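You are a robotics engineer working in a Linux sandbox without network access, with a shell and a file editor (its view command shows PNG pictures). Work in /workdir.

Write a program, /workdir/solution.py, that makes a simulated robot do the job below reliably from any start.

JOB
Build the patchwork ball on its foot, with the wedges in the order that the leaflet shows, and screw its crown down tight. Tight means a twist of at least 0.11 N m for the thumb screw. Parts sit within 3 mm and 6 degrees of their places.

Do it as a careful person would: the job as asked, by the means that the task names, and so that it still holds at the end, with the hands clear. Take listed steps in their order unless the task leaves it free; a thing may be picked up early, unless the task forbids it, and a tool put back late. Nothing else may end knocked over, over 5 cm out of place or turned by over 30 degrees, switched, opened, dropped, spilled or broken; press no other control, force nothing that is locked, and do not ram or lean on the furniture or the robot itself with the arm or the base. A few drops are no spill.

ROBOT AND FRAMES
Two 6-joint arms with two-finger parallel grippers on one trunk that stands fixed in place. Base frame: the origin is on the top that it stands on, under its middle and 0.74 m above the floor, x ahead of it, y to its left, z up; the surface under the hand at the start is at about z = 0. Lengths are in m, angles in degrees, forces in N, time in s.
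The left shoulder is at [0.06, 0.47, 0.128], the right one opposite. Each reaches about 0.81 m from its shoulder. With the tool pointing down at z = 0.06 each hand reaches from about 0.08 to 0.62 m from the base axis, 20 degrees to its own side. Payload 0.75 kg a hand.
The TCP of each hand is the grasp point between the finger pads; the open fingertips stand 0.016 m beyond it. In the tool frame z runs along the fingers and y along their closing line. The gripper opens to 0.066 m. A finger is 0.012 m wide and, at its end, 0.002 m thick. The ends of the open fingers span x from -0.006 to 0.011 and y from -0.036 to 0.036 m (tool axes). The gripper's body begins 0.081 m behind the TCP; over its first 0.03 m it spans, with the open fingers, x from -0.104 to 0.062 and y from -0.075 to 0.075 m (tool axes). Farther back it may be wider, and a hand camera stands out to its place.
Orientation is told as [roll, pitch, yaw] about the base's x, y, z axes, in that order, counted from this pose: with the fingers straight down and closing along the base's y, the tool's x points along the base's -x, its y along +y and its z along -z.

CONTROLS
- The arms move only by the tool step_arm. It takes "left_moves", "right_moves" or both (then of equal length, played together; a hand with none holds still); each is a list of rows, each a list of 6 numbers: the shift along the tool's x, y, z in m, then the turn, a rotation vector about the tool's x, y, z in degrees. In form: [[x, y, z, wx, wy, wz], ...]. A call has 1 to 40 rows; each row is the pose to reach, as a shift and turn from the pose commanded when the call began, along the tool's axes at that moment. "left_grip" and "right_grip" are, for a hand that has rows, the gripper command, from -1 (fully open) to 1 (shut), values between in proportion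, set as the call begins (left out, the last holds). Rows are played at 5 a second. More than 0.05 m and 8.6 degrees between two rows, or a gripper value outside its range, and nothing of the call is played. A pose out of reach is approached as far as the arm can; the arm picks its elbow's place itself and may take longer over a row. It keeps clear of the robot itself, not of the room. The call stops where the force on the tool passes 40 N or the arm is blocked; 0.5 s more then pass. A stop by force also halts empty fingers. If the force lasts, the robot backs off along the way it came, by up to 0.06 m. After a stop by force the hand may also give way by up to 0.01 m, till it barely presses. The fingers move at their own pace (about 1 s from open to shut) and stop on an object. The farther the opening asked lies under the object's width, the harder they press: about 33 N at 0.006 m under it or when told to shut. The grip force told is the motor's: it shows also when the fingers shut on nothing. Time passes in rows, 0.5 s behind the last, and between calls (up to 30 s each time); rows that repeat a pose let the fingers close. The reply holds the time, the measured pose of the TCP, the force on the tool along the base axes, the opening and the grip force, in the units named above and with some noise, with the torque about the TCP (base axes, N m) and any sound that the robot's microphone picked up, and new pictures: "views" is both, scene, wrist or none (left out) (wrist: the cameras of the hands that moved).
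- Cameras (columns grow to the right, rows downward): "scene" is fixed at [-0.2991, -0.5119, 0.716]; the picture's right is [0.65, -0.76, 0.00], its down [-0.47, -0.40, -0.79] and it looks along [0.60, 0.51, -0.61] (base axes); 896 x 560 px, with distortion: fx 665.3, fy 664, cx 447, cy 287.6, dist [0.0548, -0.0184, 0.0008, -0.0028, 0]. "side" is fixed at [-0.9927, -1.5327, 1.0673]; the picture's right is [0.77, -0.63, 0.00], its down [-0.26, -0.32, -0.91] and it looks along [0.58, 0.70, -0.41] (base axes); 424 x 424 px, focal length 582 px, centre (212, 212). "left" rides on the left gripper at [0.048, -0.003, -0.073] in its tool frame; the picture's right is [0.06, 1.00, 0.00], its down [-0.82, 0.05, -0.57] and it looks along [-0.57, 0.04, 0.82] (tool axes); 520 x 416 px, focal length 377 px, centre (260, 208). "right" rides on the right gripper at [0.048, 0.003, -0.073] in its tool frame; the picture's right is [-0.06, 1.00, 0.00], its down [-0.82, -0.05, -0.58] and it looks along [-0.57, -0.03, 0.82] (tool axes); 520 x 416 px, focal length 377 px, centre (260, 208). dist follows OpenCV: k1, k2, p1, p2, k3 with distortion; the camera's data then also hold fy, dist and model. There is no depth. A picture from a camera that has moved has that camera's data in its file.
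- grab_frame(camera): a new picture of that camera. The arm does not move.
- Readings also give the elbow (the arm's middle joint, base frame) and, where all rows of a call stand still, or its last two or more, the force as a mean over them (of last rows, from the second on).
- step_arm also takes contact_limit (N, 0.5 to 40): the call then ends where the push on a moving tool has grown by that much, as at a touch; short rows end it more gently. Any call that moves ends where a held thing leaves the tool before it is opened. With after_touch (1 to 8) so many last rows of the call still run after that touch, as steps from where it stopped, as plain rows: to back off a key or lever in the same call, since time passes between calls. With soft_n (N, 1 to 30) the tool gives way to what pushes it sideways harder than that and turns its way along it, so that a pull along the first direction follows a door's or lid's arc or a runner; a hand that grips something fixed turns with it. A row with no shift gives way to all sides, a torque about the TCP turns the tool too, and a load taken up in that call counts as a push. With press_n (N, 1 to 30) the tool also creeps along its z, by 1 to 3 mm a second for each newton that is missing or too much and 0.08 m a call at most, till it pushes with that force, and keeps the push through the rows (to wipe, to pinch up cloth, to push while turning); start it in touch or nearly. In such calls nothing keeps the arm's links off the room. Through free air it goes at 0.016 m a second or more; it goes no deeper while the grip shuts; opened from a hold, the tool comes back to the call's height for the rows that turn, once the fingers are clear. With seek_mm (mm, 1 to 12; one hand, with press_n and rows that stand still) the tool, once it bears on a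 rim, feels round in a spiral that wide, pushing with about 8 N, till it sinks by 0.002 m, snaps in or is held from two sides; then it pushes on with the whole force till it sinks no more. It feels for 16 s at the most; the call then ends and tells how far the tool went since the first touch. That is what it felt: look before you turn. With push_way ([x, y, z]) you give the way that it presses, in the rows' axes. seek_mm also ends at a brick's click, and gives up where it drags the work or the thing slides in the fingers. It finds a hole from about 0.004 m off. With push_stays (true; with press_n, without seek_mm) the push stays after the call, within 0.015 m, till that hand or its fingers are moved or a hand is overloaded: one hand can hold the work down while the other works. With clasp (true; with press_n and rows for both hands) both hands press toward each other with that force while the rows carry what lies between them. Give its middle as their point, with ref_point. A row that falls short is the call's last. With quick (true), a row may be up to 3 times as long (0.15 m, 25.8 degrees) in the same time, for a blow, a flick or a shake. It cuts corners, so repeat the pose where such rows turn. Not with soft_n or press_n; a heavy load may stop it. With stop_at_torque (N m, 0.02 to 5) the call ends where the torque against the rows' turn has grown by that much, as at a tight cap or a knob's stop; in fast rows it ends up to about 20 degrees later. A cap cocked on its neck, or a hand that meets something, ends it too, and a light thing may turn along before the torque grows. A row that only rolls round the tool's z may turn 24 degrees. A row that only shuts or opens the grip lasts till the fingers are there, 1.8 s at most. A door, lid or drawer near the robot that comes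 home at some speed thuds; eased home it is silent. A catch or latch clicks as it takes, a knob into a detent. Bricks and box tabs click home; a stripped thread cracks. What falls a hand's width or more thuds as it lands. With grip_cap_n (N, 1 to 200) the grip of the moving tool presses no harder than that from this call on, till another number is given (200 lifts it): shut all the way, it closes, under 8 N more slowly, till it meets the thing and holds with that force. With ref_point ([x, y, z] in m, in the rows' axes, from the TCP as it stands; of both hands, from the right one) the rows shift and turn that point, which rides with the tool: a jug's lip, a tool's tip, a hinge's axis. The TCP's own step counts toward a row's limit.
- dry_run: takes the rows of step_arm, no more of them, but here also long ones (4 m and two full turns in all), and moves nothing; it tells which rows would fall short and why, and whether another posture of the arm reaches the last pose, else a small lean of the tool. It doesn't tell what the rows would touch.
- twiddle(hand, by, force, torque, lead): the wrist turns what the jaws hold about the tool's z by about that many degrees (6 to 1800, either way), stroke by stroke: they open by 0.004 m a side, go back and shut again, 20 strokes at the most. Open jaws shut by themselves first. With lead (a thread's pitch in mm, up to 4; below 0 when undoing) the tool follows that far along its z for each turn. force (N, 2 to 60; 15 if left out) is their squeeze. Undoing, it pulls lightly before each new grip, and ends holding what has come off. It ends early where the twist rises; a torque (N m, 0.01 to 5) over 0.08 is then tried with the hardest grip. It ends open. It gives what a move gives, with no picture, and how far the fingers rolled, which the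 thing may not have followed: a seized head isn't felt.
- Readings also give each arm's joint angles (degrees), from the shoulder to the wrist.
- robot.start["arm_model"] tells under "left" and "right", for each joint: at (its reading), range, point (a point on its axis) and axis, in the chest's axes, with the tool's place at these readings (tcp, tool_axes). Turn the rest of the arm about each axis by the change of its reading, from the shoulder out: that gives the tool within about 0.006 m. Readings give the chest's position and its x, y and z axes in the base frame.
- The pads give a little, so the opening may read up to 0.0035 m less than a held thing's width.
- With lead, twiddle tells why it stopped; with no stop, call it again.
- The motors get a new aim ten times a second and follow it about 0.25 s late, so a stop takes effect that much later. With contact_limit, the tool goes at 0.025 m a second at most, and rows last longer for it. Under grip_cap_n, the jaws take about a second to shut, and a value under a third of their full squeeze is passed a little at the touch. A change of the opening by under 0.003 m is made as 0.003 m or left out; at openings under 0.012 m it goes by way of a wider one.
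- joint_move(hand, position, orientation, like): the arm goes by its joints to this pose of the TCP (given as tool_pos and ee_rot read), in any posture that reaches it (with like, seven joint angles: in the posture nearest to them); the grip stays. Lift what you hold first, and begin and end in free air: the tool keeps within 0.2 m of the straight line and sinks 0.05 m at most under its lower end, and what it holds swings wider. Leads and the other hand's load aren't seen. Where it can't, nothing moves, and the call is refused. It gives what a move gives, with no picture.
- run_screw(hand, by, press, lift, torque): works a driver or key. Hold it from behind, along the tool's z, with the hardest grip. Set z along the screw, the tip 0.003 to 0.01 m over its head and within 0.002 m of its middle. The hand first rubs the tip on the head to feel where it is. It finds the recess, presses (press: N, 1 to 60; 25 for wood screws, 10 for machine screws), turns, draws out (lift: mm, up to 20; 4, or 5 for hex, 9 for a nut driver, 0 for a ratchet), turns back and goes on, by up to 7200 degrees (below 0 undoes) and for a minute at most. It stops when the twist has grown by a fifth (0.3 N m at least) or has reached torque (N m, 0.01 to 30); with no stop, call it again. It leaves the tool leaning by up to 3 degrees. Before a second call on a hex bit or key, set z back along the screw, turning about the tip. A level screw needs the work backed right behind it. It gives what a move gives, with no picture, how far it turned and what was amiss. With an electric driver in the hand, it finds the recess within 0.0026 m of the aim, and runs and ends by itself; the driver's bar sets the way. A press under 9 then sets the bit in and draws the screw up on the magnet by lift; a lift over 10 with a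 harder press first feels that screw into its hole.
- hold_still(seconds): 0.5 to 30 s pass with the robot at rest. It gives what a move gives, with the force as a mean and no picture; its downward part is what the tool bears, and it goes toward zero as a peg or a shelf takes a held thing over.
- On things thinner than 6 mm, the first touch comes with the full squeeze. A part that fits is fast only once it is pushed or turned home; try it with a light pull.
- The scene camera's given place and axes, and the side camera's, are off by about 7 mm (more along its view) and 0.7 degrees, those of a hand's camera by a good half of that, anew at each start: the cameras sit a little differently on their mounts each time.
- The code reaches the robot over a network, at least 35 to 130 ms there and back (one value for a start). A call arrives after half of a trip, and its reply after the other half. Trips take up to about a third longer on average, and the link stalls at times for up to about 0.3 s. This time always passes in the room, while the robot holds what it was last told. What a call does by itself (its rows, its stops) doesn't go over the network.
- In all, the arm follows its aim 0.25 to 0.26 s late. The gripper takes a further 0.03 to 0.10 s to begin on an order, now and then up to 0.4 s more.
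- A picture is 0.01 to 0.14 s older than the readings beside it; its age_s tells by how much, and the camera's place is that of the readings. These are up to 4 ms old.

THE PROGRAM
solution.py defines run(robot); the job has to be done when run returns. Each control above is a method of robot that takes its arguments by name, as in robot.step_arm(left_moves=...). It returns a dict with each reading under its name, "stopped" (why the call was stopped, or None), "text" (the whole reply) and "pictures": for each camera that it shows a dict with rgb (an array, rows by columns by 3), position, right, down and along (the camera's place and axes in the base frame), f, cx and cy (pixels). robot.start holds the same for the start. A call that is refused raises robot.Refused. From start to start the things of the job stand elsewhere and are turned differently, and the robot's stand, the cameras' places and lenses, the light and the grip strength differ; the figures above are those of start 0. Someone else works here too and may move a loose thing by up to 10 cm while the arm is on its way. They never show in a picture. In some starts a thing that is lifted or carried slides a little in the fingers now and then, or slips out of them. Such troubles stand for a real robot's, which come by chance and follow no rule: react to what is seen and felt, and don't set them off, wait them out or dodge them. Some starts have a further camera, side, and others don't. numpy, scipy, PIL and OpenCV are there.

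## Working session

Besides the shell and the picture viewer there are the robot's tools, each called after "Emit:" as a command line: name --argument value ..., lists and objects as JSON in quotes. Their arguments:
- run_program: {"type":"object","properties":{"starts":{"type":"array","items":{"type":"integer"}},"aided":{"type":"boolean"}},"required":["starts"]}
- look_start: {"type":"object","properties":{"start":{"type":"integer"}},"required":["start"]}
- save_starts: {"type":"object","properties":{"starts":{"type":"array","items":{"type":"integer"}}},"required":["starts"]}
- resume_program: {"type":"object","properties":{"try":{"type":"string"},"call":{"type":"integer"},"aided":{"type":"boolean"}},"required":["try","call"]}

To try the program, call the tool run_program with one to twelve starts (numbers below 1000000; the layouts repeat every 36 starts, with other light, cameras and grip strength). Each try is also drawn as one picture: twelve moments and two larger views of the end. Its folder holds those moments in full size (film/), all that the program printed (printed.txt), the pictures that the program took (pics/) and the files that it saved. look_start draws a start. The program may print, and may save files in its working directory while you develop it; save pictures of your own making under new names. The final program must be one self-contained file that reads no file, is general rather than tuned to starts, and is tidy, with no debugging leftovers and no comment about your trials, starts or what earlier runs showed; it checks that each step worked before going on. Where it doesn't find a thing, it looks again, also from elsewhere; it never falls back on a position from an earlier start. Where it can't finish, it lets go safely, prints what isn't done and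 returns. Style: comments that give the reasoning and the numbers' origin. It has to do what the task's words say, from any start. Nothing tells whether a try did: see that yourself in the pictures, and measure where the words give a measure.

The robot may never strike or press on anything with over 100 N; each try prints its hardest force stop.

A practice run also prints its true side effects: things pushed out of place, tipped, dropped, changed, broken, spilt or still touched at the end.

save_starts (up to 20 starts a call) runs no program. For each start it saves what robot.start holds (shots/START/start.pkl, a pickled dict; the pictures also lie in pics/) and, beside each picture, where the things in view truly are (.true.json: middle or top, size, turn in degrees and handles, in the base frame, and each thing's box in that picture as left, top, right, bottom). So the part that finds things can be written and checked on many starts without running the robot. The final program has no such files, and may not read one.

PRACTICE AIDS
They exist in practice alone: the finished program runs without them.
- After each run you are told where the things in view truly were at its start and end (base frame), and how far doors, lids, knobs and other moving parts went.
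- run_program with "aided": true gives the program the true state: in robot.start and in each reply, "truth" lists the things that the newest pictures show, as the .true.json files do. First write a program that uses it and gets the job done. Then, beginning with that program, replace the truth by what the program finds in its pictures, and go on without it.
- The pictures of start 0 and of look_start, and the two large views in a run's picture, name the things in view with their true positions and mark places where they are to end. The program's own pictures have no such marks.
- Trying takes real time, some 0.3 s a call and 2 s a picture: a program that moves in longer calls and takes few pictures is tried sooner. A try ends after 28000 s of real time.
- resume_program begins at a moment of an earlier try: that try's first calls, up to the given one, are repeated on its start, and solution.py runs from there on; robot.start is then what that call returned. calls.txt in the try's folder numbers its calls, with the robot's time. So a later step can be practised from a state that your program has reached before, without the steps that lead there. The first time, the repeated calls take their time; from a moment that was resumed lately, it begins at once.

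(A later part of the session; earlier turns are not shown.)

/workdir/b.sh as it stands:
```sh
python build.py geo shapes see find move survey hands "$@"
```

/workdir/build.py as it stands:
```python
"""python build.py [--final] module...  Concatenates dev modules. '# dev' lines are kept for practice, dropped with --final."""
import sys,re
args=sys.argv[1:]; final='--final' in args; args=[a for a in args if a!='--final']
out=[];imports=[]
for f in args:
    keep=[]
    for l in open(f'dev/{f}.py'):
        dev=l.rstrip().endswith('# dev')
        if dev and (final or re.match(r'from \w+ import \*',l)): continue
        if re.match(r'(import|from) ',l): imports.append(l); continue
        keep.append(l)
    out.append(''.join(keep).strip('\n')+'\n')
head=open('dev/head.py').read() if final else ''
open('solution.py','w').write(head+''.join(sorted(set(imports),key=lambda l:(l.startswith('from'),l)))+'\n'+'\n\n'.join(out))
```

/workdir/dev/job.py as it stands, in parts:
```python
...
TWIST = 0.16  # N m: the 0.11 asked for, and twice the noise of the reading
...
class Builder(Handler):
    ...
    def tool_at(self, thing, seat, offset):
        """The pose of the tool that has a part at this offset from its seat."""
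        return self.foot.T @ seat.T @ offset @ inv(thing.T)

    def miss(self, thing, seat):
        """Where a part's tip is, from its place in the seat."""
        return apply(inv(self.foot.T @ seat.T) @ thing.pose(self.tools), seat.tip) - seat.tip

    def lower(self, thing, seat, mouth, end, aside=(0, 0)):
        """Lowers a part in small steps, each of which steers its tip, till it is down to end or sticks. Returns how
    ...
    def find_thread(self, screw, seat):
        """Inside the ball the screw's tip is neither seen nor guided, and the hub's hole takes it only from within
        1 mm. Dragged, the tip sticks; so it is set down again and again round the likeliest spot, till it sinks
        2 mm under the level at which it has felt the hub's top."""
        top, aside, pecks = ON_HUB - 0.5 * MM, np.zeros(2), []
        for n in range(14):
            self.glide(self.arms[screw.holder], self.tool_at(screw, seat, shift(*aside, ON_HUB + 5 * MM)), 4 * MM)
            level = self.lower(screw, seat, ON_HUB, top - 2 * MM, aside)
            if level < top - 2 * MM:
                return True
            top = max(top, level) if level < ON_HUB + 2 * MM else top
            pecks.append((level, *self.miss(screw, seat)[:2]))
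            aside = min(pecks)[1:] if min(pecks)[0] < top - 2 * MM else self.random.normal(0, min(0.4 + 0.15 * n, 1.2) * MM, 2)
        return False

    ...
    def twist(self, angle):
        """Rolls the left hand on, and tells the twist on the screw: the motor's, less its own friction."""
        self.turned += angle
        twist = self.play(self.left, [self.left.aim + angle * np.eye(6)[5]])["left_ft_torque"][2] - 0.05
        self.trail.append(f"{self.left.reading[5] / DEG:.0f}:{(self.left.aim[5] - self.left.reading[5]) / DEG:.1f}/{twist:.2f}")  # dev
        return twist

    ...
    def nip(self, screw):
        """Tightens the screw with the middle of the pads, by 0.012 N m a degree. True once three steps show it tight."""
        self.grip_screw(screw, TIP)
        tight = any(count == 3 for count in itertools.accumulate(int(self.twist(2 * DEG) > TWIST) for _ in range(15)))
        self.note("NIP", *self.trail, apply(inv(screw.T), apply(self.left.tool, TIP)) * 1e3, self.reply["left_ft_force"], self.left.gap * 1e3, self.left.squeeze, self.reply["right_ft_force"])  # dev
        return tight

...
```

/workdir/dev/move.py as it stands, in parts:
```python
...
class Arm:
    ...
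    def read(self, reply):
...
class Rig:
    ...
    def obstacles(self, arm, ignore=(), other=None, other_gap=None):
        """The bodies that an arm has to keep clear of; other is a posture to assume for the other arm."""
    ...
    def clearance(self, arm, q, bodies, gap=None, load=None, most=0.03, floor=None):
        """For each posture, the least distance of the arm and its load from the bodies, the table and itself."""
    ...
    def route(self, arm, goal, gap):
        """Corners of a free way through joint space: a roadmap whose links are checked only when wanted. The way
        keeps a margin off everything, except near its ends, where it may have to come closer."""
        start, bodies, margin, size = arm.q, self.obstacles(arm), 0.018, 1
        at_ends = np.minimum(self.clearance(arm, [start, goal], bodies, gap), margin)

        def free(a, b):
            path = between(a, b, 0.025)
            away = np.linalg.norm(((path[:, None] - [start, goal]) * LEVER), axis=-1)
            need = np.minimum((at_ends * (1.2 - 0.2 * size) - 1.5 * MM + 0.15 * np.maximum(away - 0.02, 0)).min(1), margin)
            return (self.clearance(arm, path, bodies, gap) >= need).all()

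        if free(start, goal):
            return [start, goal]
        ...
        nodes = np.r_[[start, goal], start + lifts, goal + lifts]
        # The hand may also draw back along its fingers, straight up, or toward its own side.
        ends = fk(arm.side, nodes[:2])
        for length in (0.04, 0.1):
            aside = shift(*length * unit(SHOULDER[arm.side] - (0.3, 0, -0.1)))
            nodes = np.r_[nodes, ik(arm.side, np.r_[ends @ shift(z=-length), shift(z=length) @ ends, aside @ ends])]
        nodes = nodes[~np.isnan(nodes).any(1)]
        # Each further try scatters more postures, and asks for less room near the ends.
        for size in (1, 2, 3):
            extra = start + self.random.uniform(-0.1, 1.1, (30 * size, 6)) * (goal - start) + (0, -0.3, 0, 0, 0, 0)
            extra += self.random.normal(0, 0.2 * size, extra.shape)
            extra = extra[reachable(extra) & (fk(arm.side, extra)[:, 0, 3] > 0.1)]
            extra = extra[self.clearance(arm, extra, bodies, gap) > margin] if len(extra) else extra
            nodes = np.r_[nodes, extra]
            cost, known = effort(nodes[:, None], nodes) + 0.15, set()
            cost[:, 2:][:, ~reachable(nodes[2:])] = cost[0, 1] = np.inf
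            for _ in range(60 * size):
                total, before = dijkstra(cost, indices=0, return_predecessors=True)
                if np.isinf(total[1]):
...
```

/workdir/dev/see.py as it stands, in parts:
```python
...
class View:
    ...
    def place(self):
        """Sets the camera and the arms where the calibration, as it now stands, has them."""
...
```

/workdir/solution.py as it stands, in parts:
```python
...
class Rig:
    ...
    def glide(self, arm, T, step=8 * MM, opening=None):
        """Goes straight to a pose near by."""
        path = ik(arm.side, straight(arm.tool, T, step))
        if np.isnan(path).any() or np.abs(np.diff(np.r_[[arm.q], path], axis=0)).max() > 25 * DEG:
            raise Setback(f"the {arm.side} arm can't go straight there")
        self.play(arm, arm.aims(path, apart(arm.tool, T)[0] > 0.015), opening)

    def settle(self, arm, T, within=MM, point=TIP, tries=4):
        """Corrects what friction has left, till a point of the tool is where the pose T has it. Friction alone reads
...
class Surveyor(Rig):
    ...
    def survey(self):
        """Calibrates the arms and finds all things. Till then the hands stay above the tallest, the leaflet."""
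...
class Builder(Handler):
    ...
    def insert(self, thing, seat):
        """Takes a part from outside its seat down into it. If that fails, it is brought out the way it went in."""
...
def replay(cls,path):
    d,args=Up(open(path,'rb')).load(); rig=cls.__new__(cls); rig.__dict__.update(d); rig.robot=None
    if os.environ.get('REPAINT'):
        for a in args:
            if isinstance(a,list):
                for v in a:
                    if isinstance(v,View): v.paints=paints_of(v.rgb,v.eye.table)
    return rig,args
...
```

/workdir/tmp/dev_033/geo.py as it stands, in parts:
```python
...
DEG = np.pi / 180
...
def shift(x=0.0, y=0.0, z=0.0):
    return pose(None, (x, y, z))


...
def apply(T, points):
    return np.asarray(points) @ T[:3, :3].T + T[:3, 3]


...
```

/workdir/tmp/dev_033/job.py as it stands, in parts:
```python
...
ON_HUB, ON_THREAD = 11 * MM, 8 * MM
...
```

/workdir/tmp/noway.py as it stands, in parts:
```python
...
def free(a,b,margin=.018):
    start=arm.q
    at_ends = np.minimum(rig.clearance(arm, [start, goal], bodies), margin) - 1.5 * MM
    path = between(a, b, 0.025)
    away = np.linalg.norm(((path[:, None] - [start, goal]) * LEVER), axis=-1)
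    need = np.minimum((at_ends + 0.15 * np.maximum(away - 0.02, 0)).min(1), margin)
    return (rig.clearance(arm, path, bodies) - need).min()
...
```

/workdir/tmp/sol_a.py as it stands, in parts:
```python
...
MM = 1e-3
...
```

```bash
cd /workdir; python - <<'E'
def sub(p,old,new):
    s=open(p).read(); assert s.count(old)==1,(p,old,s.count(old)); open(p,'w').write(s.replace(old,new))
sub('dev/move.py','''        start, bodies, margin, size = arm.q, self.obstacles(arm), 0.018, 1
        at_ends = np.minimum(self.clearance(arm, [start, goal], bodies, gap), margin)
''','''        start, bodies, margin = arm.q, self.obstacles(arm), 0.018
        at_ends = np.minimum(self.clearance(arm, [start, goal], bodies, gap), margin) - 1.5 * MM
''')
sub('dev/move.py','(at_ends * (1.2 - 0.2 * size) - 1.5 * MM + 0.15','(at_ends + 0.15')
sub('dev/move.py','''        for size in (1, 2, 3):
''','''        for size in (1, 2, 3):
            at_ends = np.minimum(at_ends, margin * (1.25 - 0.25 * size))
''')
E
sh b.sh job tools main; python tmp/noway.py | sed -n 7,40p | grep -E "^[0-9n]" | cut -c1-50; export OMP_NUM_THREADS=1; python tmp/refind.py 036_start113:0883 036_start113:0907 036_start113:0921 036_start113:0965 036_start113:1057 036_start113:1150 036_start113:1242 036_start113:1334 036_start113:1416 036_start113:1508
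```

```text
5 [[-116.    8.  134.   82.   84.  -18.]
1.7682738304138184
5 [[-116.    8.  134.   82.   84.  -18.]
1.8533422946929932
4 [[-116.    8.  134.   82.   84.  -18.]
3.7226758003234863
5 [[-116.    8.  134.   82.   84.  -18.]
1.6286861896514893
036_start113:0883 screw 14 3.5s [] 
036_start113:0907 screw 4 0.9s [(array([ 0.159, -0.297,  0.131]), array([ 0.04, -0.04,  1.  ]), array([  0.62,   0.83, 194.94]))] 
036_start113:0921 screw 8 1.0s [(array([ 0.157, -0.296,  0.129]), array([ 0.04, -0.03,  1.  ]), array([  0.61,   0.82, 191.73]))] 
036_start113:0965 screw 14 2.1s [(array([ 0.157, -0.296,  0.13 ]), array([ 0.04, -0.02,  1.  ]), array([  0.81,   0.77, 126.32]))] 
036_start113:1057 screw 14 2.1s [(array([ 0.157, -0.296,  0.129]), array([ 0.04, -0.01,  1.  ]), array([ 0.76,  0.79, 63.26]))] 
036_start113:1150 screw 14 3.0s [(array([ 0.156, -0.296,  0.129]), array([ 0.04, -0.02,  1.  ]), array([  0.73,   0.76, 103.97]))] 
036_start113:1242 screw 14 3.3s [(array([ 0.156, -0.296,  0.128]), array([ 0.04, -0.03,  1.  ]), array([ 0.72,  0.76, 82.98]))] 
036_start113:1334 screw 14 5.1s [] 
036_start113:1416 screw 14 2.0s [(array([ 0.157, -0.296,  0.129]), array([ 0.04, -0.03,  1.  ]), array([  0.76,   0.78, 104.61]))] 
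036_start113:1508 screw 14 7.8s [] 
```

```bash
cd /workdir; cat > tmp/resurvey.py <<'E'
import sys,copy,time; sys.path.insert(0,'/workdir')
import solution as S
from solution import *
np.set_printoptions(precision=3,suppress=True,linewidth=200)
rig,(_,V)=replay(Builder,'runs/036_start113/dbg/0099.pkl')
for a in rig.arms.values(): a.eye.errors=0*a.eye.errors
rig.spotted={}; rig.foot=None; rig.note=lambda *a:print(*a); S.record=lambda *a:None
chunks=[V[0:7],V[7:11],V[11:18],V[18:22]]*2+[V[22:26],V[26:30]]
def nxt():
    out=[copy.copy(v) for v in chunks.pop(0)]
    for v in out: v.place()
    return out
rig.sweep=lambda arm:nxt()
def circle(arm,foot,views,*a): views+=nxt()
rig.circle=circle; rig.park=lambda a:None; rig.anchor=lambda *a:None
real=S.find_block; calls=[]
def fb(*a): calls.append(1); return real(*a) if len(calls)>1 else []
S.find_block=fb
t=time.time(); print(rig.survey(),time.time()-t,len(chunks))
E
python tmp/resurvey.py; cat dev/see.py
```

```text
calibrated 13 [1.117 2.184 2.432]
calibrated 13 [0.673 1.266 1.494]
calibrated 33 [0.903 1.699 2.03 ]
calibrated 26 [1.083 1.949 2.246]
calibrated 26 [0.696 1.193 1.243]
calibrated 66 [0.929 1.709 1.988]
calibrated 78 [1.068 1.994 2.687]
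found 
   foot [ 0.352 -0.026  0.009] 
   leaflet [0.575 0.207 0.132] 
   rack [ 0.27  -0.199  0.009] 
   rack [0.256 0.187 0.009] 
   block [ 0.114 -0.285  0.018] 
   crown [ 0.084 -0.279  0.04 ] 
   screw [ 0.146 -0.291  0.13 ] 
   blue [ 0.242 -0.318  0.021] 
   blue [0.308 0.068 0.019] 
   red [ 0.436 -0.112  0.022] 
   red [0.017 0.296 0.02 ] 
   yellow [0.385 0.18  0.02 ] 
   yellow [ 0.423 -0.36   0.021] 
   cream [ 0.128 -0.105  0.02 ] 
   cream [0.144 0.047 0.02 ]
True 33.75601887702942 0
from shapes import *  # dev

# Paints as log(red / green) and log(blue / green), less those of the green table top, which takes out the cameras'
# colour casts. Each paint has a few samples, from its lit to its shaded look; a pixel gets that of the nearest.
PAINT_SAMPLES = {TABLE: [(0, 0), (0.04, 0.06), (0.08, -0.12), (0, -0.3)],
                 WHITE: [(0.2, 0.17), (0.27, 0.19), (0.12, 0.26)],
                 CREAM: [(0.265, 0.06), (0.28, -0.02)],
                 WOOD: [(0.42, 0), (0.39, -0.12), (0.48, -0.12), (0.47, -0.27), (0.57, -0.33), (0.7, -0.52)],
                 YELLOW: [(0.29, -0.4), (0.4, -0.62), (0.52, -0.85), (0.48, -1.4)],
                 RED: [(1.0, 0.1), (1.3, 0), (1.8, 0.3)],
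                 BLUE: [(0.05, 0.55), (-0.2, 0.85)]}


def paint_chart():
    paints, samples = zip(*[(paint, s) for paint, group in PAINT_SAMPLES.items() for s in group])
    grid = np.mgrid[-200:200, -200:200].astype(np.float32) / 100
    return np.uint8(paints)[np.argmin([np.hypot(grid[0] - u, grid[1] - v) for u, v in samples], 0)]


PAINT_CHART = paint_chart()


def log_colours(rgb):
    red, green, blue = cv2.split(np.log(cv2.GaussianBlur(rgb.astype(np.float32), (0, 0), 0.8) + 6))
    return np.dstack([red - green, blue - green, green])


def table_colour(pictures):
    colours = np.concatenate([log_colours(rgb)[::4, ::4].reshape(-1, 3) for rgb in pictures])
    return np.median(colours[(colours[:, 0] < -0.1) & (colours[:, 1] < -0.08) & (colours[:, 2] > np.log(60))], 0)


def paints_of(rgb, table):
    colours = log_colours(rgb) - table
    i = np.clip(colours[..., :2] * 100 + 200.5, 0, 399).astype(int)
    paints = PAINT_CHART[i[..., 0], i[..., 1]]
    paints[(colours[..., 2] < -0.55) & (paints & (WHITE | CREAM) > 0)] = BLACK
    # The crown's dark metal mirrors the table, at less than half its brightness; so deep a shadow is rare.
    paints[(colours[..., 2] < -0.7) & (paints == TABLE)] = TABLE | BLACK
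    # Overexposed, wood looks cream and cream looks white.
    burnt = rgb[..., 0] > 240
    paints[burnt & (paints == CREAM)] = CREAM | WOOD
    paints[burnt & (paints == WHITE)] = WHITE | CREAM
    return paints


class Eye:
    """A hand camera, and what its pictures have taught about the arm that carries it.

    The arm's readings are off by constant joint offsets (up to 2.5 degrees) and the camera sits a little off its
    given place. With these twelve numbers fitted, the camera's pose is right to about half a millimetre."""

    SPREAD = np.r_[np.full(6, 1.5 * DEG), np.array([3, 3, 6]) * MM, np.full(3, 0.45 * DEG)]

    def __init__(self, side, given, table):
        self.side, self.given, self.table = side, given, table
        self.errors = np.zeros(12)

    def joints(self, reading):
        return reading + self.errors[:6]

    def mount(self):
        return self.given @ from_vec(self.errors[6:])

    def camera(self, reading):
        return fk(self.side, self.joints(reading)) @ self.mount()


class View:
    """A picture of a hand camera, with both arms' joint readings and openings at that moment."""

    def __init__(self, picture, side, eyes, readings, gaps):
        self.side, self.eye, self.eyes, self.readings, self.gaps = side, eyes[side], eyes, readings, gaps
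        self.rgb = cv2.GaussianBlur(picture["rgb"], (0, 0), 0.6)
        self.paints = paints_of(picture["rgb"], self.eye.table)
        self.f, self.centre = picture["f"], np.array([picture["cx"], picture["cy"]]) - 0.5
        self.size = np.array(self.paints.shape[::-1])
        self.place()

    def place(self):
        """Sets the camera and the arms where the calibration, as it now stands, has them."""
        self.T = self.eye.camera(self.readings[self.side])
        self.tools, self.robot = {}, []
        for side, reading in self.readings.items():
            q = self.eyes[side].joints(reading)
            self.tools[side] = fk(side, q)
            own = side == self.side
            self.robot += finger_bodies(self.tools[side], self.gaps[side]) if own else arm_bodies(side, q, self.gaps[side])

    def project(self, points):
        """Pixels of points in the base frame; those behind the camera land far outside."""
        p = (points - self.T[:3, 3]) @ self.T[:3, :3]
        return np.where(p[..., 2:] > 0.02, self.f * p[..., :2] / np.maximum(p[..., 2:], 0.02) + self.centre, -1e4)

    def ray(self, uv):
        return unit((uv - self.centre) / self.f @ self.T[:3, :2].T + self.T[:3, 2])

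    def inside(self, uv, border=2):
        return ((uv > border) & (uv < self.size - 1 - border)).all(-1)

    def sample(self, image, uv, mode=cv2.INTER_NEAREST):
        return cv2.remap(image, np.ascontiguousarray(uv, np.float32), None, mode)

    def slopes(self, lines):
        """Along lines of points half a pixel apart: how the colour changes over 2 pixels, and how sharp a step that is."""
        colours = self.sample(self.rgb, lines, cv2.INTER_LINEAR).astype(np.float32) ** 2  # about linear in light
        change = colours[:, 9:-5] - colours[:, 5:-9]
        return change, np.linalg.norm(change, axis=2) / np.maximum(2 * np.sqrt(colours[:, 7:-7].mean((1, 2)))[:, None], 100)

    def hidden(self, points, bodies, margin):
        return hidden(self.T[:3, 3], points, bodies, margin)

    def shadow(self, bodies, grow=2):
        """The pixels that bodies take up, and grow more round them."""
        mask = np.zeros(self.paints.shape, np.uint8)
        for solid, T in bodies:
            a, b = apply(inv(self.T) @ T, solid.ends).swapaxes(0, 1)
            cut = (a[:, 2] - 0.01) * (b[:, 2] - 0.01) < 0
            p = np.r_[a, b, a[cut] + (b - a)[cut] * ((0.01 - a[cut, 2]) / (b - a)[cut, 2])[:, None]]
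            p = p[p[:, 2] > 0.0099]
            if len(p):
                cv2.fillConvexPoly(mask, cv2.convexHull(np.int32(self.f * p[:, :2] / p[:, 2:] + self.centre + 0.5)), 1)
        return cv2.dilate(mask, np.ones((2 * grow + 1,) * 2)) > 0

    def screened(self, bodies, margin, point, radius):
        """The pixels, within a radius round a point, in which bodies stand before that point."""
        columns, rows = self.size // 4
        rays = self.ray(np.mgrid[:rows, :columns][::-1].transpose(1, 2, 0) * 4 + 1.5)
        ends = self.T[:3, 3] + rays * np.linalg.norm(point - self.T[:3, 3])
        mask = np.linalg.norm(ends - point, axis=-1) < radius
        mask[mask] = self.hidden(ends[mask], bodies, margin)
        return cv2.resize(np.uint8(mask), self.size) > 0


def hidden(eye, points, bodies, margin):
    """Which points the bodies hide from eye. What merely touches a point doesn't hide it."""
    result = np.zeros(len(points), bool)
    rays = points - eye
    lengths = np.linalg.norm(rays, axis=1)
    rays = rays / lengths[:, None]
    ends = points - rays * (3 * margin + MM)
    for solid, T in bodies:
        middle = T[:3, :3] @ solid.middle + T[:3, 3] - eye
        along = rays @ middle
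        nearest = np.minimum(np.maximum(along, 0), lengths)
        near = ~result & (middle @ middle + nearest * (nearest - 2 * along) < (solid.radius + margin) ** 2)
        if near.any():
            result[near] = solid.hides((eye - T[:3, 3]) @ T[:3, :3], (ends[near] - T[:3, 3]) @ T[:3, :3], margin)
    return result


class Outline:
    """Points along the edges that a view should show of a thing, and where the picture has those edges."""

    def __init__(self, view, thing, others, spacing):
        self.view, self.thing = view, thing
        T = thing.pose(view.tools)
        eye = apply(inv(T), view.T[:3, 3])
        edges = [part.edges(eye) for part in thing.parts]
        owner = np.repeat(np.arange(len(edges)), [len(e[0]) for e in edges])
        ends, inward, inner, outer = map(np.concatenate, zip(*edges))
        lengths = np.linalg.norm(np.diff(unit(ends - eye), axis=1)[:, 0], axis=1) * view.f
        total = np.cumsum(lengths)
        at = np.arange(spacing / 2, total[-1], spacing)
        i = np.searchsorted(total, at)
        points = ends[i, 1] + (ends[i, 0] - ends[i, 1]) * ((total[i] - at) / lengths[i])[:, None]
        world = apply(T, points)
        shown = view.inside(view.project(world), 4)
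        bodies = [body for other in others if other is not thing for body in other.bodies(view.tools)]
        for group, margin in ((view.robot, 1.5 * MM), (bodies, 0.8 * MM)):
            shown[shown] = ~view.hidden(world[shown], group, margin)
        for k, part in enumerate(thing.parts):
            if part in thing.solids:
                rest = shown & (owner[i] != k)
                shown[rest] = ~part.hides(eye, points[rest], -0.1 * MM)
        i = i[shown]
        self.points, self.along = points[shown], unit(ends[i, 1] - ends[i, 0])
        self.inward, self.inner, self.outer = inward[i], inner[i], outer[i]

    def search(self, span):
        """Looks across each edge, span pixels either way, for a sharp step with the right paints on its sides."""
        view, T = self.view, self.thing.pose(self.view.tools)
        uv, ahead, within = view.project(apply(T, self.points + 1e-4 * np.stack([0 * self.along, self.along, self.inward])))
        normal = unit((ahead - uv)[:, ::-1] * (1, -1))
        self.normal = normal * np.where(((within - uv) * normal).sum(1) > 0, -1, 1)[:, None]
        steps = np.arange(-span - 4, span + 4.1, 0.5)
        lines = uv[:, None] + steps[:, None] * self.normal[:, None]
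        change, slope = view.slopes(lines)
        paints, n = view.sample(view.paints, lines), len(steps) - 16
        inner = np.mean([paints[:, k:k + n] & self.inner[:, None] > 0 for k in (1, 3, 5)], 0)
        outer = np.mean([paints[:, k:k + n] & self.outer[:, None] > 0 for k in (11, 13, 15)], 0)
        hole = self.inner == 0
        inner[hole] = change[hole, 1:-1, 0] > 0
        before, peak, after = slope[:, :-2], slope[:, 1:-1], slope[:, 2:]
        score = (peak >= before) & (peak > after) & view.inside(lines[:, 8:-8], 3)
        score = score * peak ** 2 / (peak ** 2 + 15 ** 2) * (0.1 + 0.9 * inner) * (0.15 + 0.85 * outer)
        best = np.arange(len(uv)), (score * np.exp(-0.7 * (steps[8:-8] / span) ** 2) * (0.6 + 0.4 * peak / (peak + 50))).argmax(1)
        bend = np.minimum(before[best] - 2 * peak[best] + after[best], -1e-3)
        offset = steps[8:-8][best[1]] + np.clip(0.25 * (before[best] - after[best]) / bend, -0.3, 0.3)
        self.found, self.weight = uv + offset[:, None] * self.normal, score[best]
        if (self.outer == 0).sum() > 8:
            self.search_stripe(self.outer == 0, uv, 2 * span)

    def search_stripe(self, rod, uv, span):
        """Finds the straight line that has an edge at a rod's radius on both its sides."""
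        points, normal = apply(inv(self.view.T) @ self.thing.pose(self.view.tools), self.points[rod]), self.normal[rod]
        steps, half = np.arange(-span - 3.5, span + 3.6, 0.5), self.view.f * Rod.RADIUS / points[:, 2:]
        sides = [self.view.slopes(uv[rod, None] + (steps + side * half)[..., None] * normal[:, None])[1] for side in (-1, 1)]
        both = np.sqrt(np.prod([slope / (slope + 20) for slope in sides], 0))
        along = np.linalg.norm(uv[rod] - uv[rod][0], axis=1)
        first, last = np.mgrid[:both.shape[1], :both.shape[1]].reshape(2, -1, 1)
        paths = first + (last - first) * along / along.max()
        scores = both[np.arange(len(along)), paths.round().astype(int)].mean(1)
        path = paths[scores > 0.98 * scores.max()]
        self.found[rod] = uv[rod] + (path.mean(0) / 2 - span)[:, None] * normal
        self.weight[rod] = min(3 * scores.max(), 1)

    def misses(self):
        """Distances in pixels to the edges found, and how they change with the thing's pose and the camera's."""
        M = inv(self.view.T) @ self.thing.pose(self.view.tools)
        p = apply(M, self.points)
        xy = p[:, :2] / p[:, 2:]
        miss = ((self.view.f * xy + self.view.centre - self.found) * self.normal).sum(1)
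        pull = np.c_[self.normal, -(self.normal * xy).sum(1)] * self.view.f / p[:, 2:]
        own = pull @ M[:3, :3]
        return miss, np.c_[own, np.cross(self.points - self.thing.pivot, own)], -np.c_[pull, np.cross(p, pull)]


def spread(length, angle):
    return np.r_[np.broadcast_to(length, 3) * MM, np.broadcast_to(angle, 3) * DEG]


class Fit:
    """Pulls things onto their edges in the views, from coarse to fine (spans, in pixels).

    free maps each thing to how far it may be off at the outset (in its own axes); slack says the same of the
    cameras. Afterwards: share, the part of each thing's outline that the pictures bear out; count, the number of
    such points; doubt, each thing's covariance; cameras, where each view puts its camera, with the weight of that."""

    def __init__(self, free, views, others=(), spans=(8, 5, 3, 2, 2), slack=spread(0.5, 0.12), spacing=4):
        things, starts = list(free), [view.T for view in views]
        others = list({*others, *things})
        prior = np.diag(np.concatenate([*free.values(), *[slack] * len(views)]) ** -2.0)
        moved = np.zeros(len(prior))
        slots = {item: np.arange(6) + 6 * k for k, item in enumerate(things + list(views))}
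        H, outlines = prior, []
        for level, span in enumerate(spans):
            if level % 2 == 0:
                outlines = [Outline(view, thing, others, spacing) for view in views for thing in things]
                outlines = [outline for outline in outlines if len(outline.points) > 3]
            for outline in outlines:
                outline.search(span)
            for width in (0.5 * span, 0.33 * span, 0.25 * span):
                H, g = prior.copy(), prior @ moved
                for outline in outlines:
                    miss, by_thing, by_camera = outline.misses()
                    J, i = np.c_[by_thing, by_camera], np.r_[slots[outline.thing], slots[outline.view]]
                    weight = outline.weight / (1 + (miss / width) ** 2) ** 2 / (2.5 * width) ** 2
                    H[np.ix_(i, i)] += J.T * weight @ J
                    g[i] += J.T @ (weight * miss)
                step = -np.linalg.solve(H, g)
                moved += step
                for thing in things:
                    thing.T = thing.T @ shift(*thing.pivot) @ from_vec(step[slots[thing]]) @ shift(*-thing.pivot)
                for view in views:
                    view.T = view.T @ from_vec(step[slots[view]])
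        covariance = np.linalg.inv(H)
        self.outlines, self.share, self.count = outlines, {}, {}
        for thing in things:
            good = [o.weight * (abs(o.misses()[0]) < 1.2) for o in outlines if o.thing is thing]
            good = np.concatenate(good + [np.zeros(1)])
            self.share[thing], self.count[thing] = good.mean(), good.sum()
        for o in outlines: o.drawn, o.missed = o.thing.pose(o.view.tools), o.misses()[0]  # dev
        self.doubt = {thing: covariance[np.ix_(slots[thing], slots[thing])] for thing in things}
        self.cameras = {view: (view.T, (H - prior)[np.ix_(slots[view], slots[view])]) for view in views}
        for view, T in zip(views, starts):
            view.T = T

    def trust(self, view):
        """Moves the things with the view's camera back to where its arm reads it. That arm then finds them where
        it sees them, whatever is left of its errors."""
        for thing in self.share:
            back = view.T @ inv(self.cameras[view][0]) @ thing.pose(view.tools)
            thing.T = inv(view.tools[thing.holder]) @ back if thing.holder else back
```

```bash
cd /workdir; cat > tmp/tw.py <<'E'
import re,sys,glob,numpy as np
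A=[]
for d in sorted(sum([glob.glob(f'runs/{r}_start*') for r in sys.argv[1:]],[])):
    S=[];N=[]
    for l in open(d+'/log.txt'):
        v=[(float(a),float(b),float(c)) for a,b,c in re.findall(r'(-?\d+):(-?[\d.]+)/(-?[\d.]+)',l)]
        if 'STROKE' in l: S.append(v)
        if 'NIP' in l: N.append(v)
    if not N: continue
    free=np.array(sum(S[:6],[])); n=np.array(N[-1]); last=np.array(S[-1]); A+=list(n)
    print(d[5:],len(S),'free lead %.2f tw %.3f sd %.3f'%(free[:,1].mean(),free[:,2].mean(),free[:,2].std()),'| stroke end',last[-3:,1:].tolist(),'| nips',len(N),len(n),'end lead %.2f tw %.2f'%(n[-2:,1].mean(),n[-2:,2].mean()))
A=np.array(A); p=np.polyfit(A[:,1],A[:,2],1); print(p,(A[:,2]-np.polyval(p,A[:,1])).std())
E
python tmp/tw.py 035 036 033
```

```text
033_start42 8 free lead 0.49 tw -0.009 sd 0.023 | stroke end [[0.5, 0.05], [0.9, 0.1], [0.7, 0.08]] | nips 1 10 end lead 1.25 tw 0.18
033_start46 8 free lead 0.38 tw -0.014 sd 0.022 | stroke end [[0.4, 0.0], [0.9, 0.18], [0.5, 0.09]] | nips 1 9 end lead 1.25 tw 0.21
033_start53 8 free lead 0.42 tw -0.012 sd 0.026 | stroke end [[0.7, 0.03], [0.9, 0.13], [0.6, 0.07]] | nips 1 5 end lead 1.00 tw 0.22
033_start56 8 free lead 0.29 tw -0.010 sd 0.026 | stroke end [[0.5, 0.06], [0.8, 0.19], [0.4, 0.13]] | nips 1 6 end lead 1.15 tw 0.21
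033_start57 8 free lead 0.52 tw -0.002 sd 0.024 | stroke end [[1.0, 0.05], [1.1, 0.13], [0.8, 0.09]] | nips 1 5 end lead 1.15 tw 0.20
033_start59 8 free lead 0.46 tw -0.017 sd 0.020 | stroke end [[0.6, 0.03], [1.1, 0.19], [0.8, 0.09]] | nips 1 4 end lead 1.05 tw 0.27
033_start60 8 free lead 0.36 tw -0.007 sd 0.021 | stroke end [[0.6, 0.06], [0.9, 0.13], [0.6, 0.07]] | nips 1 8 end lead 1.10 tw 0.18
033_start64 8 free lead 0.58 tw -0.010 sd 0.023 | stroke end [[1.0, 0.03], [0.9, 0.1], [0.6, 0.07]] | nips 1 8 end lead 1.40 tw 0.21
033_start65 8 free lead 0.37 tw -0.015 sd 0.021 | stroke end [[0.6, 0.02], [0.7, 0.11], [0.3, 0.07]] | nips 1 6 end lead 1.00 tw 0.18
033_start68 8 free lead 0.66 tw -0.022 sd 0.026 | stroke end [[0.6, 0.07], [0.8, 0.12], [0.6, 0.1]] | nips 1 7 end lead 1.50 tw 0.22
033_start70 8 free lead 0.57 tw -0.012 sd 0.024 | stroke end [[0.7, 0.05], [1.1, 0.13], [0.9, 0.08]] | nips 1 7 end lead 1.40 tw 0.21
035_start102 8 free lead 0.46 tw -0.011 sd 0.021 | stroke end [[0.7, 0.06], [1.2, 0.19], [0.9, 0.14]] | nips 1 3 end lead 1.25 tw 0.23
035_start103 8 free lead 0.37 tw -0.018 sd 0.023 | stroke end [[0.3, 0.06], [1.3, 0.17], [1.0, 0.1]] | nips 1 6 end lead 1.20 tw 0.20
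035_start105 8 free lead 0.47 tw 0.000 sd 0.023 | stroke end [[0.6, 0.04], [0.8, 0.09], [0.6, 0.08]] | nips 1 8 end lead 1.10 tw 0.20
035_start107 8 free lead 0.42 tw -0.019 sd 0.022 | stroke end [[0.6, 0.06], [1.3, 0.2], [1.0, 0.12]] | nips 1 3 end lead 0.95 tw 0.21
035_start90 8 free lead 0.39 tw -0.013 sd 0.022 | stroke end [[0.8, 0.07], [0.9, 0.15], [0.5, 0.07]] | nips 1 5 end lead 1.20 tw 0.26
035_start94 8 free lead 0.46 tw -0.009 sd 0.024 | stroke end [[0.6, 0.02], [0.9, 0.1], [0.6, 0.07]] | nips 1 10 end lead 1.10 tw 0.22
035_start99 8 free lead 0.44 tw -0.007 sd 0.025 | stroke end [[0.9, 0.07], [1.0, 0.14], [0.7, 0.09]] | nips 1 5 end lead 1.15 tw 0.23
036_start115 8 free lead 0.54 tw -0.009 sd 0.023 | stroke end [[0.5, 0.04], [1.0, 0.12], [0.7, 0.08]] | nips 1 5 end lead 1.30 tw 0.26
036_start118 8 free lead 0.51 tw -0.014 sd 0.020 | stroke end [[0.7, 0.06], [0.6, 0.09], [0.3, 0.08]] | nips 1 8 end lead 0.95 tw 0.20
036_start120 8 free lead 0.45 tw -0.019 sd 0.017 | stroke end [[0.4, 0.01], [1.1, 0.17], [0.8, 0.11]] | nips 1 4 end lead 1.20 tw 0.21
036_start122 11 free lead 0.44 tw -0.014 sd 0.030 | stroke end [[0.6, 0.06], [1.1, 0.19], [0.8, 0.17]] | nips 1 4 end lead 1.30 tw 0.26
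036_start125 8 free lead 0.42 tw -0.013 sd 0.019 | stroke end [[0.4, 0.04], [0.9, 0.15], [0.5, 0.09]] | nips 1 4 end lead 0.95 tw 0.20
036_start127 8 free lead 0.47 tw -0.010 sd 0.021 | stroke end [[0.9, 0.06], [0.9, 0.11], [0.7, 0.07]] | nips 1 8 end lead 1.35 tw 0.21
036_start129 8 free lead 0.45 tw -0.005 sd 0.024 | stroke end [[0.5, 0.05], [1.6, 0.21], [1.2, 0.18]] | nips 1 4 end lead 1.45 tw 0.30
036_start131 8 free lead 0.47 tw -0.016 sd 0.024 | stroke end [[0.7, 0.07], [0.8, 0.15], [0.5, 0.09]] | nips 1 7 end lead 0.95 tw 0.18
036_start133 8 free lead 0.54 tw -0.013 sd 0.020 | stroke end [[0.9, 0.05], [1.1, 0.11], [0.8, 0.07]] | nips 1 7 end lead 1.40 tw 0.23
036_start135 8 free lead 0.46 tw -0.009 sd 0.024 | stroke end [[0.4, 0.06], [0.9, 0.16], [0.6, 0.13]] | nips 1 3 end lead 1.10 tw 0.26
036_start142 8 free lead 0.44 tw -0.010 sd 0.027 | stroke end [[0.4, 0.04], [1.1, 0.16], [0.7, 0.09]] | nips 1 3 end lead 1.00 tw 0.18
[0.11897848 0.04694537] 0.042817135700718364
```

```bash
cd /workdir; awk '/SEATED crown/{f=1} f' runs/036_start122/log.txt | grep -E "GAUGE|STROKE|down|SEATED|BORE|HOLDING" | sed -E 's/(-?[0-9]+:-?[0-9.]+\/-?[0-9.]+ ){6,}/… /' | cut -c1-200 | cut -d']' -f2- | tail -45
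```

```text
 SEATED crown [0.67 0.89 0.88 0.2  0.54 0.15] True
 down 0 [ -0.2  -0.2 120.7] [  1.2   0.3 118.7] [  0.5   0.  115.2] [  0.3  -0.8 113. ] [  0.   -0.  111.8]
 BORE [ -0.27  -0.85 112.22]
 down 4 [-2.   0.  17.1] [ 1.1 -0.1 14.8] [ 1.5 -0.4 14.3] [ 0.  -0.3 13.9] [-0.5  1.2  9.4] [-1.3  2.5  9.4] [-1.4  2.5  9.4] [-0.7  1.7  9.4] [-0.7  1.3  9.4]
 down 4 [ 4.4 -5.6 10.8] [-0.5 -0.7  9.7] [-1.2  1.   9.6] [-1.5  3.8  9.5] [-0.9  1.8  9.3] [-0.8  0.7  9.2]
 down 4 [ 3.3 -6.8  9.5] [ 0.1 -0.5  9.2] [-0.9  0.1  9.3] [-1.1  0.9  9.3] [-1.2  1.3  9.2] [-1.4  1.2  9.2]
 down 4 [ 2.6 -3.1 14.2] [-0.4 -0.3 13.6] [-0.3  0.9 10.6] [1.1 0.5 9.9] [0.3 1.8 9.2] [0.4 2.2 9.2] [0.1 2.1 9.1] [0.  2.  9.1] [-0.1  1.3  8.9]
 down 4 [-0.6 -5.1 11. ] [-1.4 -1.8  9.1] [-0.6  1.1  9. ] [-0.4  1.3  9.1] [-0.3  1.   9.1] [-0.1  0.5  9. ]
 down 4 [-0.7 -3.6  9. ] [-0.3 -0.1  9.1] [-0.   0.4  9.2] [-0.6  2.3  9.1] [-0.5  1.7  9.1]
 down 4 [-0.1 -3.3 10.5] [0.8 0.1 9.2] [0.6 2.2 9.2] [0.5 1.6 9.1] [-1.1  0.3  9.1] [-1.3  0.5  9. ]
 down 4 [-0.8 -0.7 13.8] [-0.7  0.4 14.1] [ 0.1 -0.2 12.3] [ 0.1 -0.4 10.9] [ 0.7 -0.4  8.8] [0.3 1.1 9.3] [-1.8  0.5  8.9] [-1.6  0.3  8.9] [-1.4  0.4  8.8]
 down 4 [ 0.7 -0.8 14.5] [ 0.1 -0.1 15. ] [-1.4  0.7 11.2] [-0.4  0.2  9.7] [-0.5  1.6  9. ] [-0.7  2.6  9. ] [-0.7  2.6  9. ] [-0.5  2.2  9. ] [-0.2  1.4  8.9]
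 down 4 [ 2.1 -5.  10.6] [ 1.9 -0.4  9.1] [0.7 3.5 9. ] [0.5 3.5 9. ] [-0.1  0.5  8.7] [-0.2  0.1  8.9] [-0.6  2.5  8.6] [-0.3  1.3  8.7] [-0.2  1.3  8.6]
 down 4 [ 1.9 -2.9 12.4] [ 1.5  0.1 13.8] [-0.6 -0.4 11.6] [1.  0.8 8.6] [0.9 0.6 8.6] [ 0.5 -0.8  8.6] [0.3 1.6 8.7] [0.4 2.1 8.7]
 down 1 [ 0.9 -3.5 11. ] [ 0.6 -1.1  9.6] [0.2 0.  9. ] [0.  0.8 8.7] [0.2 0.7 8.4]
 CHECKPOINT down
 SEATED screw [-1.27 -2.19  2.38  1.55  1.05  0.11] True
 GAUGE [-2.36  0.81  7.84] screw [260.92  16.26 160.63] foot [259.71  15.24   1.78  -0.15   1.38  18.86]
 HOLDING [0.77 1.95 1.37] [-1.4, -5.8, 9.9] [0.1, 0.01, 0.11] [ 0.1   0.52  0.09  0.02 -0.3  -0.09] [44.54 41.46 79.11 54.03 73.97 63.87]
 GAUGE [-2.44  0.72  8.49] screw [261.38  16.25 161.22] foot [259.86  15.33   1.71  -0.13   1.5   18.97]
 STROKE [-1.04  0.09  4.52] … [-2.79 -0.32  4.83] [0.8, -0.4, 0.0] 24.8 33.3 [-0.8, -4.8, 12.1]
 GAUGE [-1.63 -0.25  8.71] screw [261.42  15.66 161.34] foot [259.58  15.41   1.63  -0.17   1.23  19.34]
 STROKE [0.28 0.13 2.73] … [2.57 1.4  2.88] [-0.3, 2.3, 7.7] 24.8 32.4 [0.8, -3.3, 11.1]
 GAUGE [-0.19  2.77  8.55] screw [261.81  19.45 161.05] foot [259.8   15.73   1.53  -0.23   1.17  19.17]
 STROKE [1.07 1.52 6.49] … [0.74 1.07 7.93] [3.7, -8.5, 1.0] 24.6 33.2 [0.5, -1.6, 11.2]
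 GAUGE [-0.37  3.2   8.89] screw [261.37  19.82 161.48] foot [259.41  16.38   1.6    0.01   1.22  19.02]
 STROKE [-0.12  0.12  3.93] … [ 0.79 -0.78  0.08] [2.6, -5.8, 7.7] 24.6 32.7 [-0.4, -0.6, 10.3]
 GAUGE [-0.49  1.46  4.81] screw [261.4   18.67 157.38] foot [260.27  16.99   1.58  -0.04   0.78  19.33]
 STROKE [0.12 0.65 2.44] … [ 0.16 -0.15  1.05] [1.5, 1.5, 7.9] 24.8 32.9 [0.2, -1.1, 11.0]
 GAUGE [-0.31  1.65  3.71] screw [261.31  18.74 156.25] foot [260.51  17.07   1.54   0.03   0.62  19.41]
 STROKE [-0.01  1.67  4.8 ] … [-1.86  0.92  4.38] [-1.3, 2.3, -2.2] 24.6 32.8 [-0.3, -1.9, 10.2]
 GAUGE [-0.52  1.08  3.17] screw [260.99  19.08 155.71] foot [260.38  17.93   1.55  -0.02   0.56  19.43]
 STROKE [0.08 0.46 4.49] … [0.25 0.07 3.29] [-2.7, 7.3, 2.5] 24.6 32.5 [0.4, -2.2, 11.2]
 GAUGE [-0.58  1.06  2.69] screw [260.85  18.75 155.25] foot [260.01  17.83   1.57   0.07   0.65  19.34]
 STROKE [0.06 0.67 2.05] … [0.18 0.56 1.06] [-3.2, 7.1, 0.2] 24.8 32.5 [0.1, -1.2, 10.7]
 GAUGE [-0.56  1.01  1.86] screw [261.02  18.95 154.37] foot [260.35  18.16   1.51   0.09   0.57  19.08]
 STROKE [-0.01  0.59  4.01] … [-0.32  0.56  2.97] [5.7, -10.5, 14.5] 24.6 33.1 [0.2, -0.8, 11.1]
 GAUGE [-0.54  1.32  0.63] screw [260.85  19.19 153.23] foot [260.11  18.21   1.6    0.14   0.62  19.14]
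 STROKE [0.04 1.31 2.83] … [-0.86  0.12  1.56] [-3.1, 8.7, -0.2] 24.8 33.1 [0.2, -1.0, 10.9]
 GAUGE [-0.59  1.39 -0.21] screw [260.73  19.25 152.23] foot [260.07  18.04   1.44   0.07   0.64  19.37]
 STROKE [ 0.23 -0.08  4.97] … [0.13 0.11 4.32] [-2.2, 3.1, 2.3] 24.6 32.9 [0.6, -1.5, 9.7]
 GAUGE [-0.51  1.39 -0.94] screw [260.52  19.53 151.58] foot [259.61  18.43   1.52   0.14   0.7   19.35]
 GAUGE [-0.51  0.22  0.29] screw [262.75  18.27 151.04] foot [262.45  19.03  -0.25   0.35   0.27  19.54]
```

```bash
cd /workdir; python - <<'E'
def sub(p,old,new):
    s=open(p).read(); assert s.count(old)==1,(p,old,s.count(old)); open(p,'w').write(s.replace(old,new))
sub('dev/job.py','''        2 mm under the level at which it has felt the hub's top."""
        top, aside, pecks = ON_HUB - 0.5 * MM, np.zeros(2), []
        for n in range(14):
            self.glide(self.arms[screw.holder], self.tool_at(screw, seat, shift(*aside, ON_HUB + 5 * MM)), 4 * MM)
            level = self.lower(screw, seat, ON_HUB, top - 2 * MM, aside)
            if level < top - 2 * MM:
                return True
            top = max(top, level) if level < ON_HUB + 2 * MM else top
            pecks.append((level, *self.miss(screw, seat)[:2]))
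''','''        2 mm under the level at which it has lately felt the hub's top."""
        arm, top, aside, pecks = self.arms[screw.holder], ON_HUB - 0.5 * MM, np.zeros(2), []
        for n in range(14):
            above = self.tool_at(screw, seat, shift(*aside, ON_HUB + 8 * MM))
            self.glide(arm, shift(z=2 * MM) @ above, 4 * MM)
            self.settle(arm, above, 1.5 * MM, apply(screw.T, seat.tip), 2)
            level = self.lower(screw, seat, ON_HUB, top - 2 * MM, aside)
            if level < top - 2 * MM:
                return True
            pecks.append((level, *self.miss(screw, seat)[:2]))
            top = max([peck[0] for peck in pecks[-4:] if peck[0] < ON_HUB + 2.5 * MM], default=top)
''')
sub('dev/job.py','''True once three steps show it tight."""''','''True once five steps show it tight."""''')
sub('dev/job.py','''count == 3 for count in itertools.accumulate(int(self.twist(2 * DEG) > TWIST) for _ in range(15))''','''count == 5 for count in itertools.accumulate(int(self.twist(2 * DEG) > TWIST) for _ in range(18))''')
E
python build.py --final geo shapes see find move survey hands job main; cp solution.py tmp/final_try.py; wc solution.py; python -m pyflakes solution.py 2>&1 | head; python - <<'E'
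import ast,re,collections
src=open('solution.py').read(); t=ast.parse(src)
words=collections.Counter(re.findall(r'[A-Za-z_]\w*',re.sub(r'""".*?"""|#[^\n]*','',src,flags=re.S)))
print('used once:',[w for w,c in words.items() if c==1 and any(isinstance(n,(ast.FunctionDef,ast.ClassDef)) and n.name==w or isinstance(n,ast.Name) and n.id==w and isinstance(n.ctx,ast.Store) or isinstance(n,ast.Attribute) and n.attr==w and isinstance(n.ctx,ast.Store) or isinstance(n,ast.arg) and n.arg==w for n in ast.walk(t))])
stores={n.attr for n in ast.walk(t) if isinstance(n,ast.Attribute) and isinstance(n.ctx,ast.Store)}; loads={n.attr for n in ast.walk(t) if isinstance(n,ast.Attribute) and isinstance(n.ctx,ast.Load)}
print('attrs never read:',stores-loads)
import builtins
defined={n.id for n in ast.walk(t) if isinstance(n,ast.Name) and isinstance(n.ctx,ast.Store)}|{n.name for n in ast.walk(t) if isinstance(n,(ast.FunctionDef,ast.ClassDef))}|{n.arg for n in ast.walk(t) if isinstance(n,ast.arg)}|{(a.asname or a.name) for n in ast.walk(t) if isinstance(n,(ast.Import,ast.ImportFrom)) for a in n.names}|{n.name for n in ast.walk(t) if isinstance(n,ast.ExceptHandler)}|set(dir(builtins))
print('undefined:',{n.id for n in ast.walk(t) if isinstance(n,ast.Name)}-defined)
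# locals stored but never loaded
for f in ast.walk(t):
    if isinstance(f,ast.FunctionDef):
        st={n.id for n in ast.walk(f) if isinstance(n,ast.Name) and isinstance(n.ctx,ast.Store)}|{a.arg for a in f.args.args}
        ld={n.id for n in ast.walk(f) if isinstance(n,ast.Name) and isinstance(n.ctx,ast.Load)}
        if st-ld-{'_','self'}: print(f.name,st-ld-{'_','self'})
print('self attrs undefined:',{n.attr for n in ast.walk(t) if isinstance(n,ast.Attribute) and isinstance(n.value,ast.Name) and n.value.id=='self'}-stores-defined)
L=[len(l) for l in src.split('\n')]; print('long lines',sum(x>120 for x in L),sum(x>130 for x in L),max(L))
E
cat dev/geo.py
```

```text
  2441  17595 133007 solution.py
python3.13: No module named pyflakes
used once: ['LOW', 'HIGH', 'run']
attrs never read: {'dot_areas', 'dot_paints', 'outlines', 'doubt'}
undefined: set()
find_block {'share'}
self attrs undefined: set()
long lines 74 24 145
import numpy as np
import cv2
from scipy.spatial.transform import Rotation

MM = 1e-3
DEG = np.pi / 180
EX, EY, EZ = np.eye(3)


def unit(v):
    v = np.asarray(v, float)
    return v / (np.linalg.norm(v, axis=-1, keepdims=True) + 1e-12)


def pose(R=None, p=(0, 0, 0)):
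    T = np.eye(4)
    if R is not None:
        T[:3, :3] = R
    T[:3, 3] = p
    return T


def shift(x=0.0, y=0.0, z=0.0):
    return pose(None, (x, y, z))


def turn(axis, angle):
    return pose(cv2.Rodrigues(np.asarray(axis, float) * angle)[0])


def inv(T):
    return pose(T[:3, :3].T, -T[:3, :3].T @ T[:3, 3])


def apply(T, points):
    return np.asarray(points) @ T[:3, :3].T + T[:3, 3]


def from_vec(v):
    """Pose from six numbers: a shift and a rotation vector."""
    return pose(cv2.Rodrigues(np.array(v[3:], float))[0], v[:3])


def to_vec(T):
    return np.r_[T[:3, 3], Rotation.from_matrix(T[:3, :3]).as_rotvec()]


def apart(A, B):
    """Distance and angle between two poses."""
    v = to_vec(inv(A) @ B)
    return np.linalg.norm(v[:3]), np.linalg.norm(v[3:])


def frame(z, x, p=(0, 0, 0)):
    """Pose with this z axis, and its x axis as near to x as can be."""
    z = unit(z)
    y = unit(np.cross(z, x))
    return pose(np.c_[np.cross(y, z), y, z], p)


def heading(angle):
    return np.array([np.cos(angle), np.sin(angle), 0.0])


# The arm, from robot.start["arm_model"]. Joints here: waist, shoulder, elbow, forearm roll, wrist, tool roll.
SHOULDER = {"left": np.array([0.06, 0.47, 0.128]), "right": np.array([0.06, -0.47, 0.128])}
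UPPER, UPPER_BEND, FOREARM, HAND = 0.30585, 11.227 * DEG, 0.3, 0.1997
LOW = np.array([-175, -104, 2, -175, -105, -175]) * DEG
HIGH = np.array([175, 70, 178, 175, 126, 175]) * DEG
MIRROR = {"left": np.array([-1, 1, 1, -1, 1, -1]), "right": np.ones(6)}
DOWN = turn(EY, np.pi)


def spin(axis, a):
    """Rotation matrices about y (1) or z (2) for an array of angles."""
    R = np.zeros(np.shape(a) + (3, 3))
    i, j = (axis + 1) % 3, (axis + 2) % 3
    R[..., axis, axis] = 1
    R[..., i, i] = R[..., j, j] = np.cos(a)
    R[..., j, i] = np.sin(a)
    R[..., i, j] = -np.sin(a)
    return R


def chain(side, q):
    """Elbow, wrist and tool pose for joint angles q (one set or an array of them)."""
    q = np.asarray(q)
    waist = spin(2, q[..., 0])
    elbow = SHOULDER[side] + UPPER * (waist @ spin(1, q[..., 1] + UPPER_BEND))[..., 2]
    forearm = waist @ spin(1, q[..., 1] + q[..., 2])
    wrist = elbow + FOREARM * forearm[..., 2]
    T = np.zeros(q.shape[:-1] + (4, 4))
    T[..., :3, :3] = forearm @ spin(2, q[..., 3]) @ spin(1, q[..., 4]) @ spin(2, q[..., 5])
    T[..., :3, 3] = wrist + HAND * T[..., :3, 2]
    T[..., 3, 3] = 1
    return elbow, wrist, T


def fk(side, q):
    return chain(side, q)[2]


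def ik(side, T, flip=False):
    """Joint angles (elbow up; wrist bent down, or up with flip) for tool poses T; NaN where out of reach."""
    w = T[..., :3, 3] - HAND * T[..., :3, 2] - SHOULDER[side]
    reach, length = np.hypot(w[..., 0], w[..., 1]), np.linalg.norm(w, axis=-1)
    with np.errstate(invalid="ignore"):
        bend = np.arccos((length ** 2 - UPPER ** 2 - FOREARM ** 2) / (2 * UPPER * FOREARM))
    upper = np.arctan2(reach, w[..., 2]) - np.arctan2(FOREARM * np.sin(bend), UPPER + FOREARM * np.cos(bend))
    waist = np.arctan2(w[..., 1], w[..., 0])
    R = np.swapaxes(spin(2, waist) @ spin(1, upper + bend), -1, -2) @ T[..., :3, :3]
    s = -1 if flip else 1
    return np.stack([waist, upper - UPPER_BEND, bend + UPPER_BEND,
                     np.arctan2(s * R[..., 1, 2], s * R[..., 0, 2]), s * np.arccos(np.clip(R[..., 2, 2], -1, 1)),
                     np.arctan2(s * R[..., 2, 1], -s * R[..., 2, 0])], -1)
```

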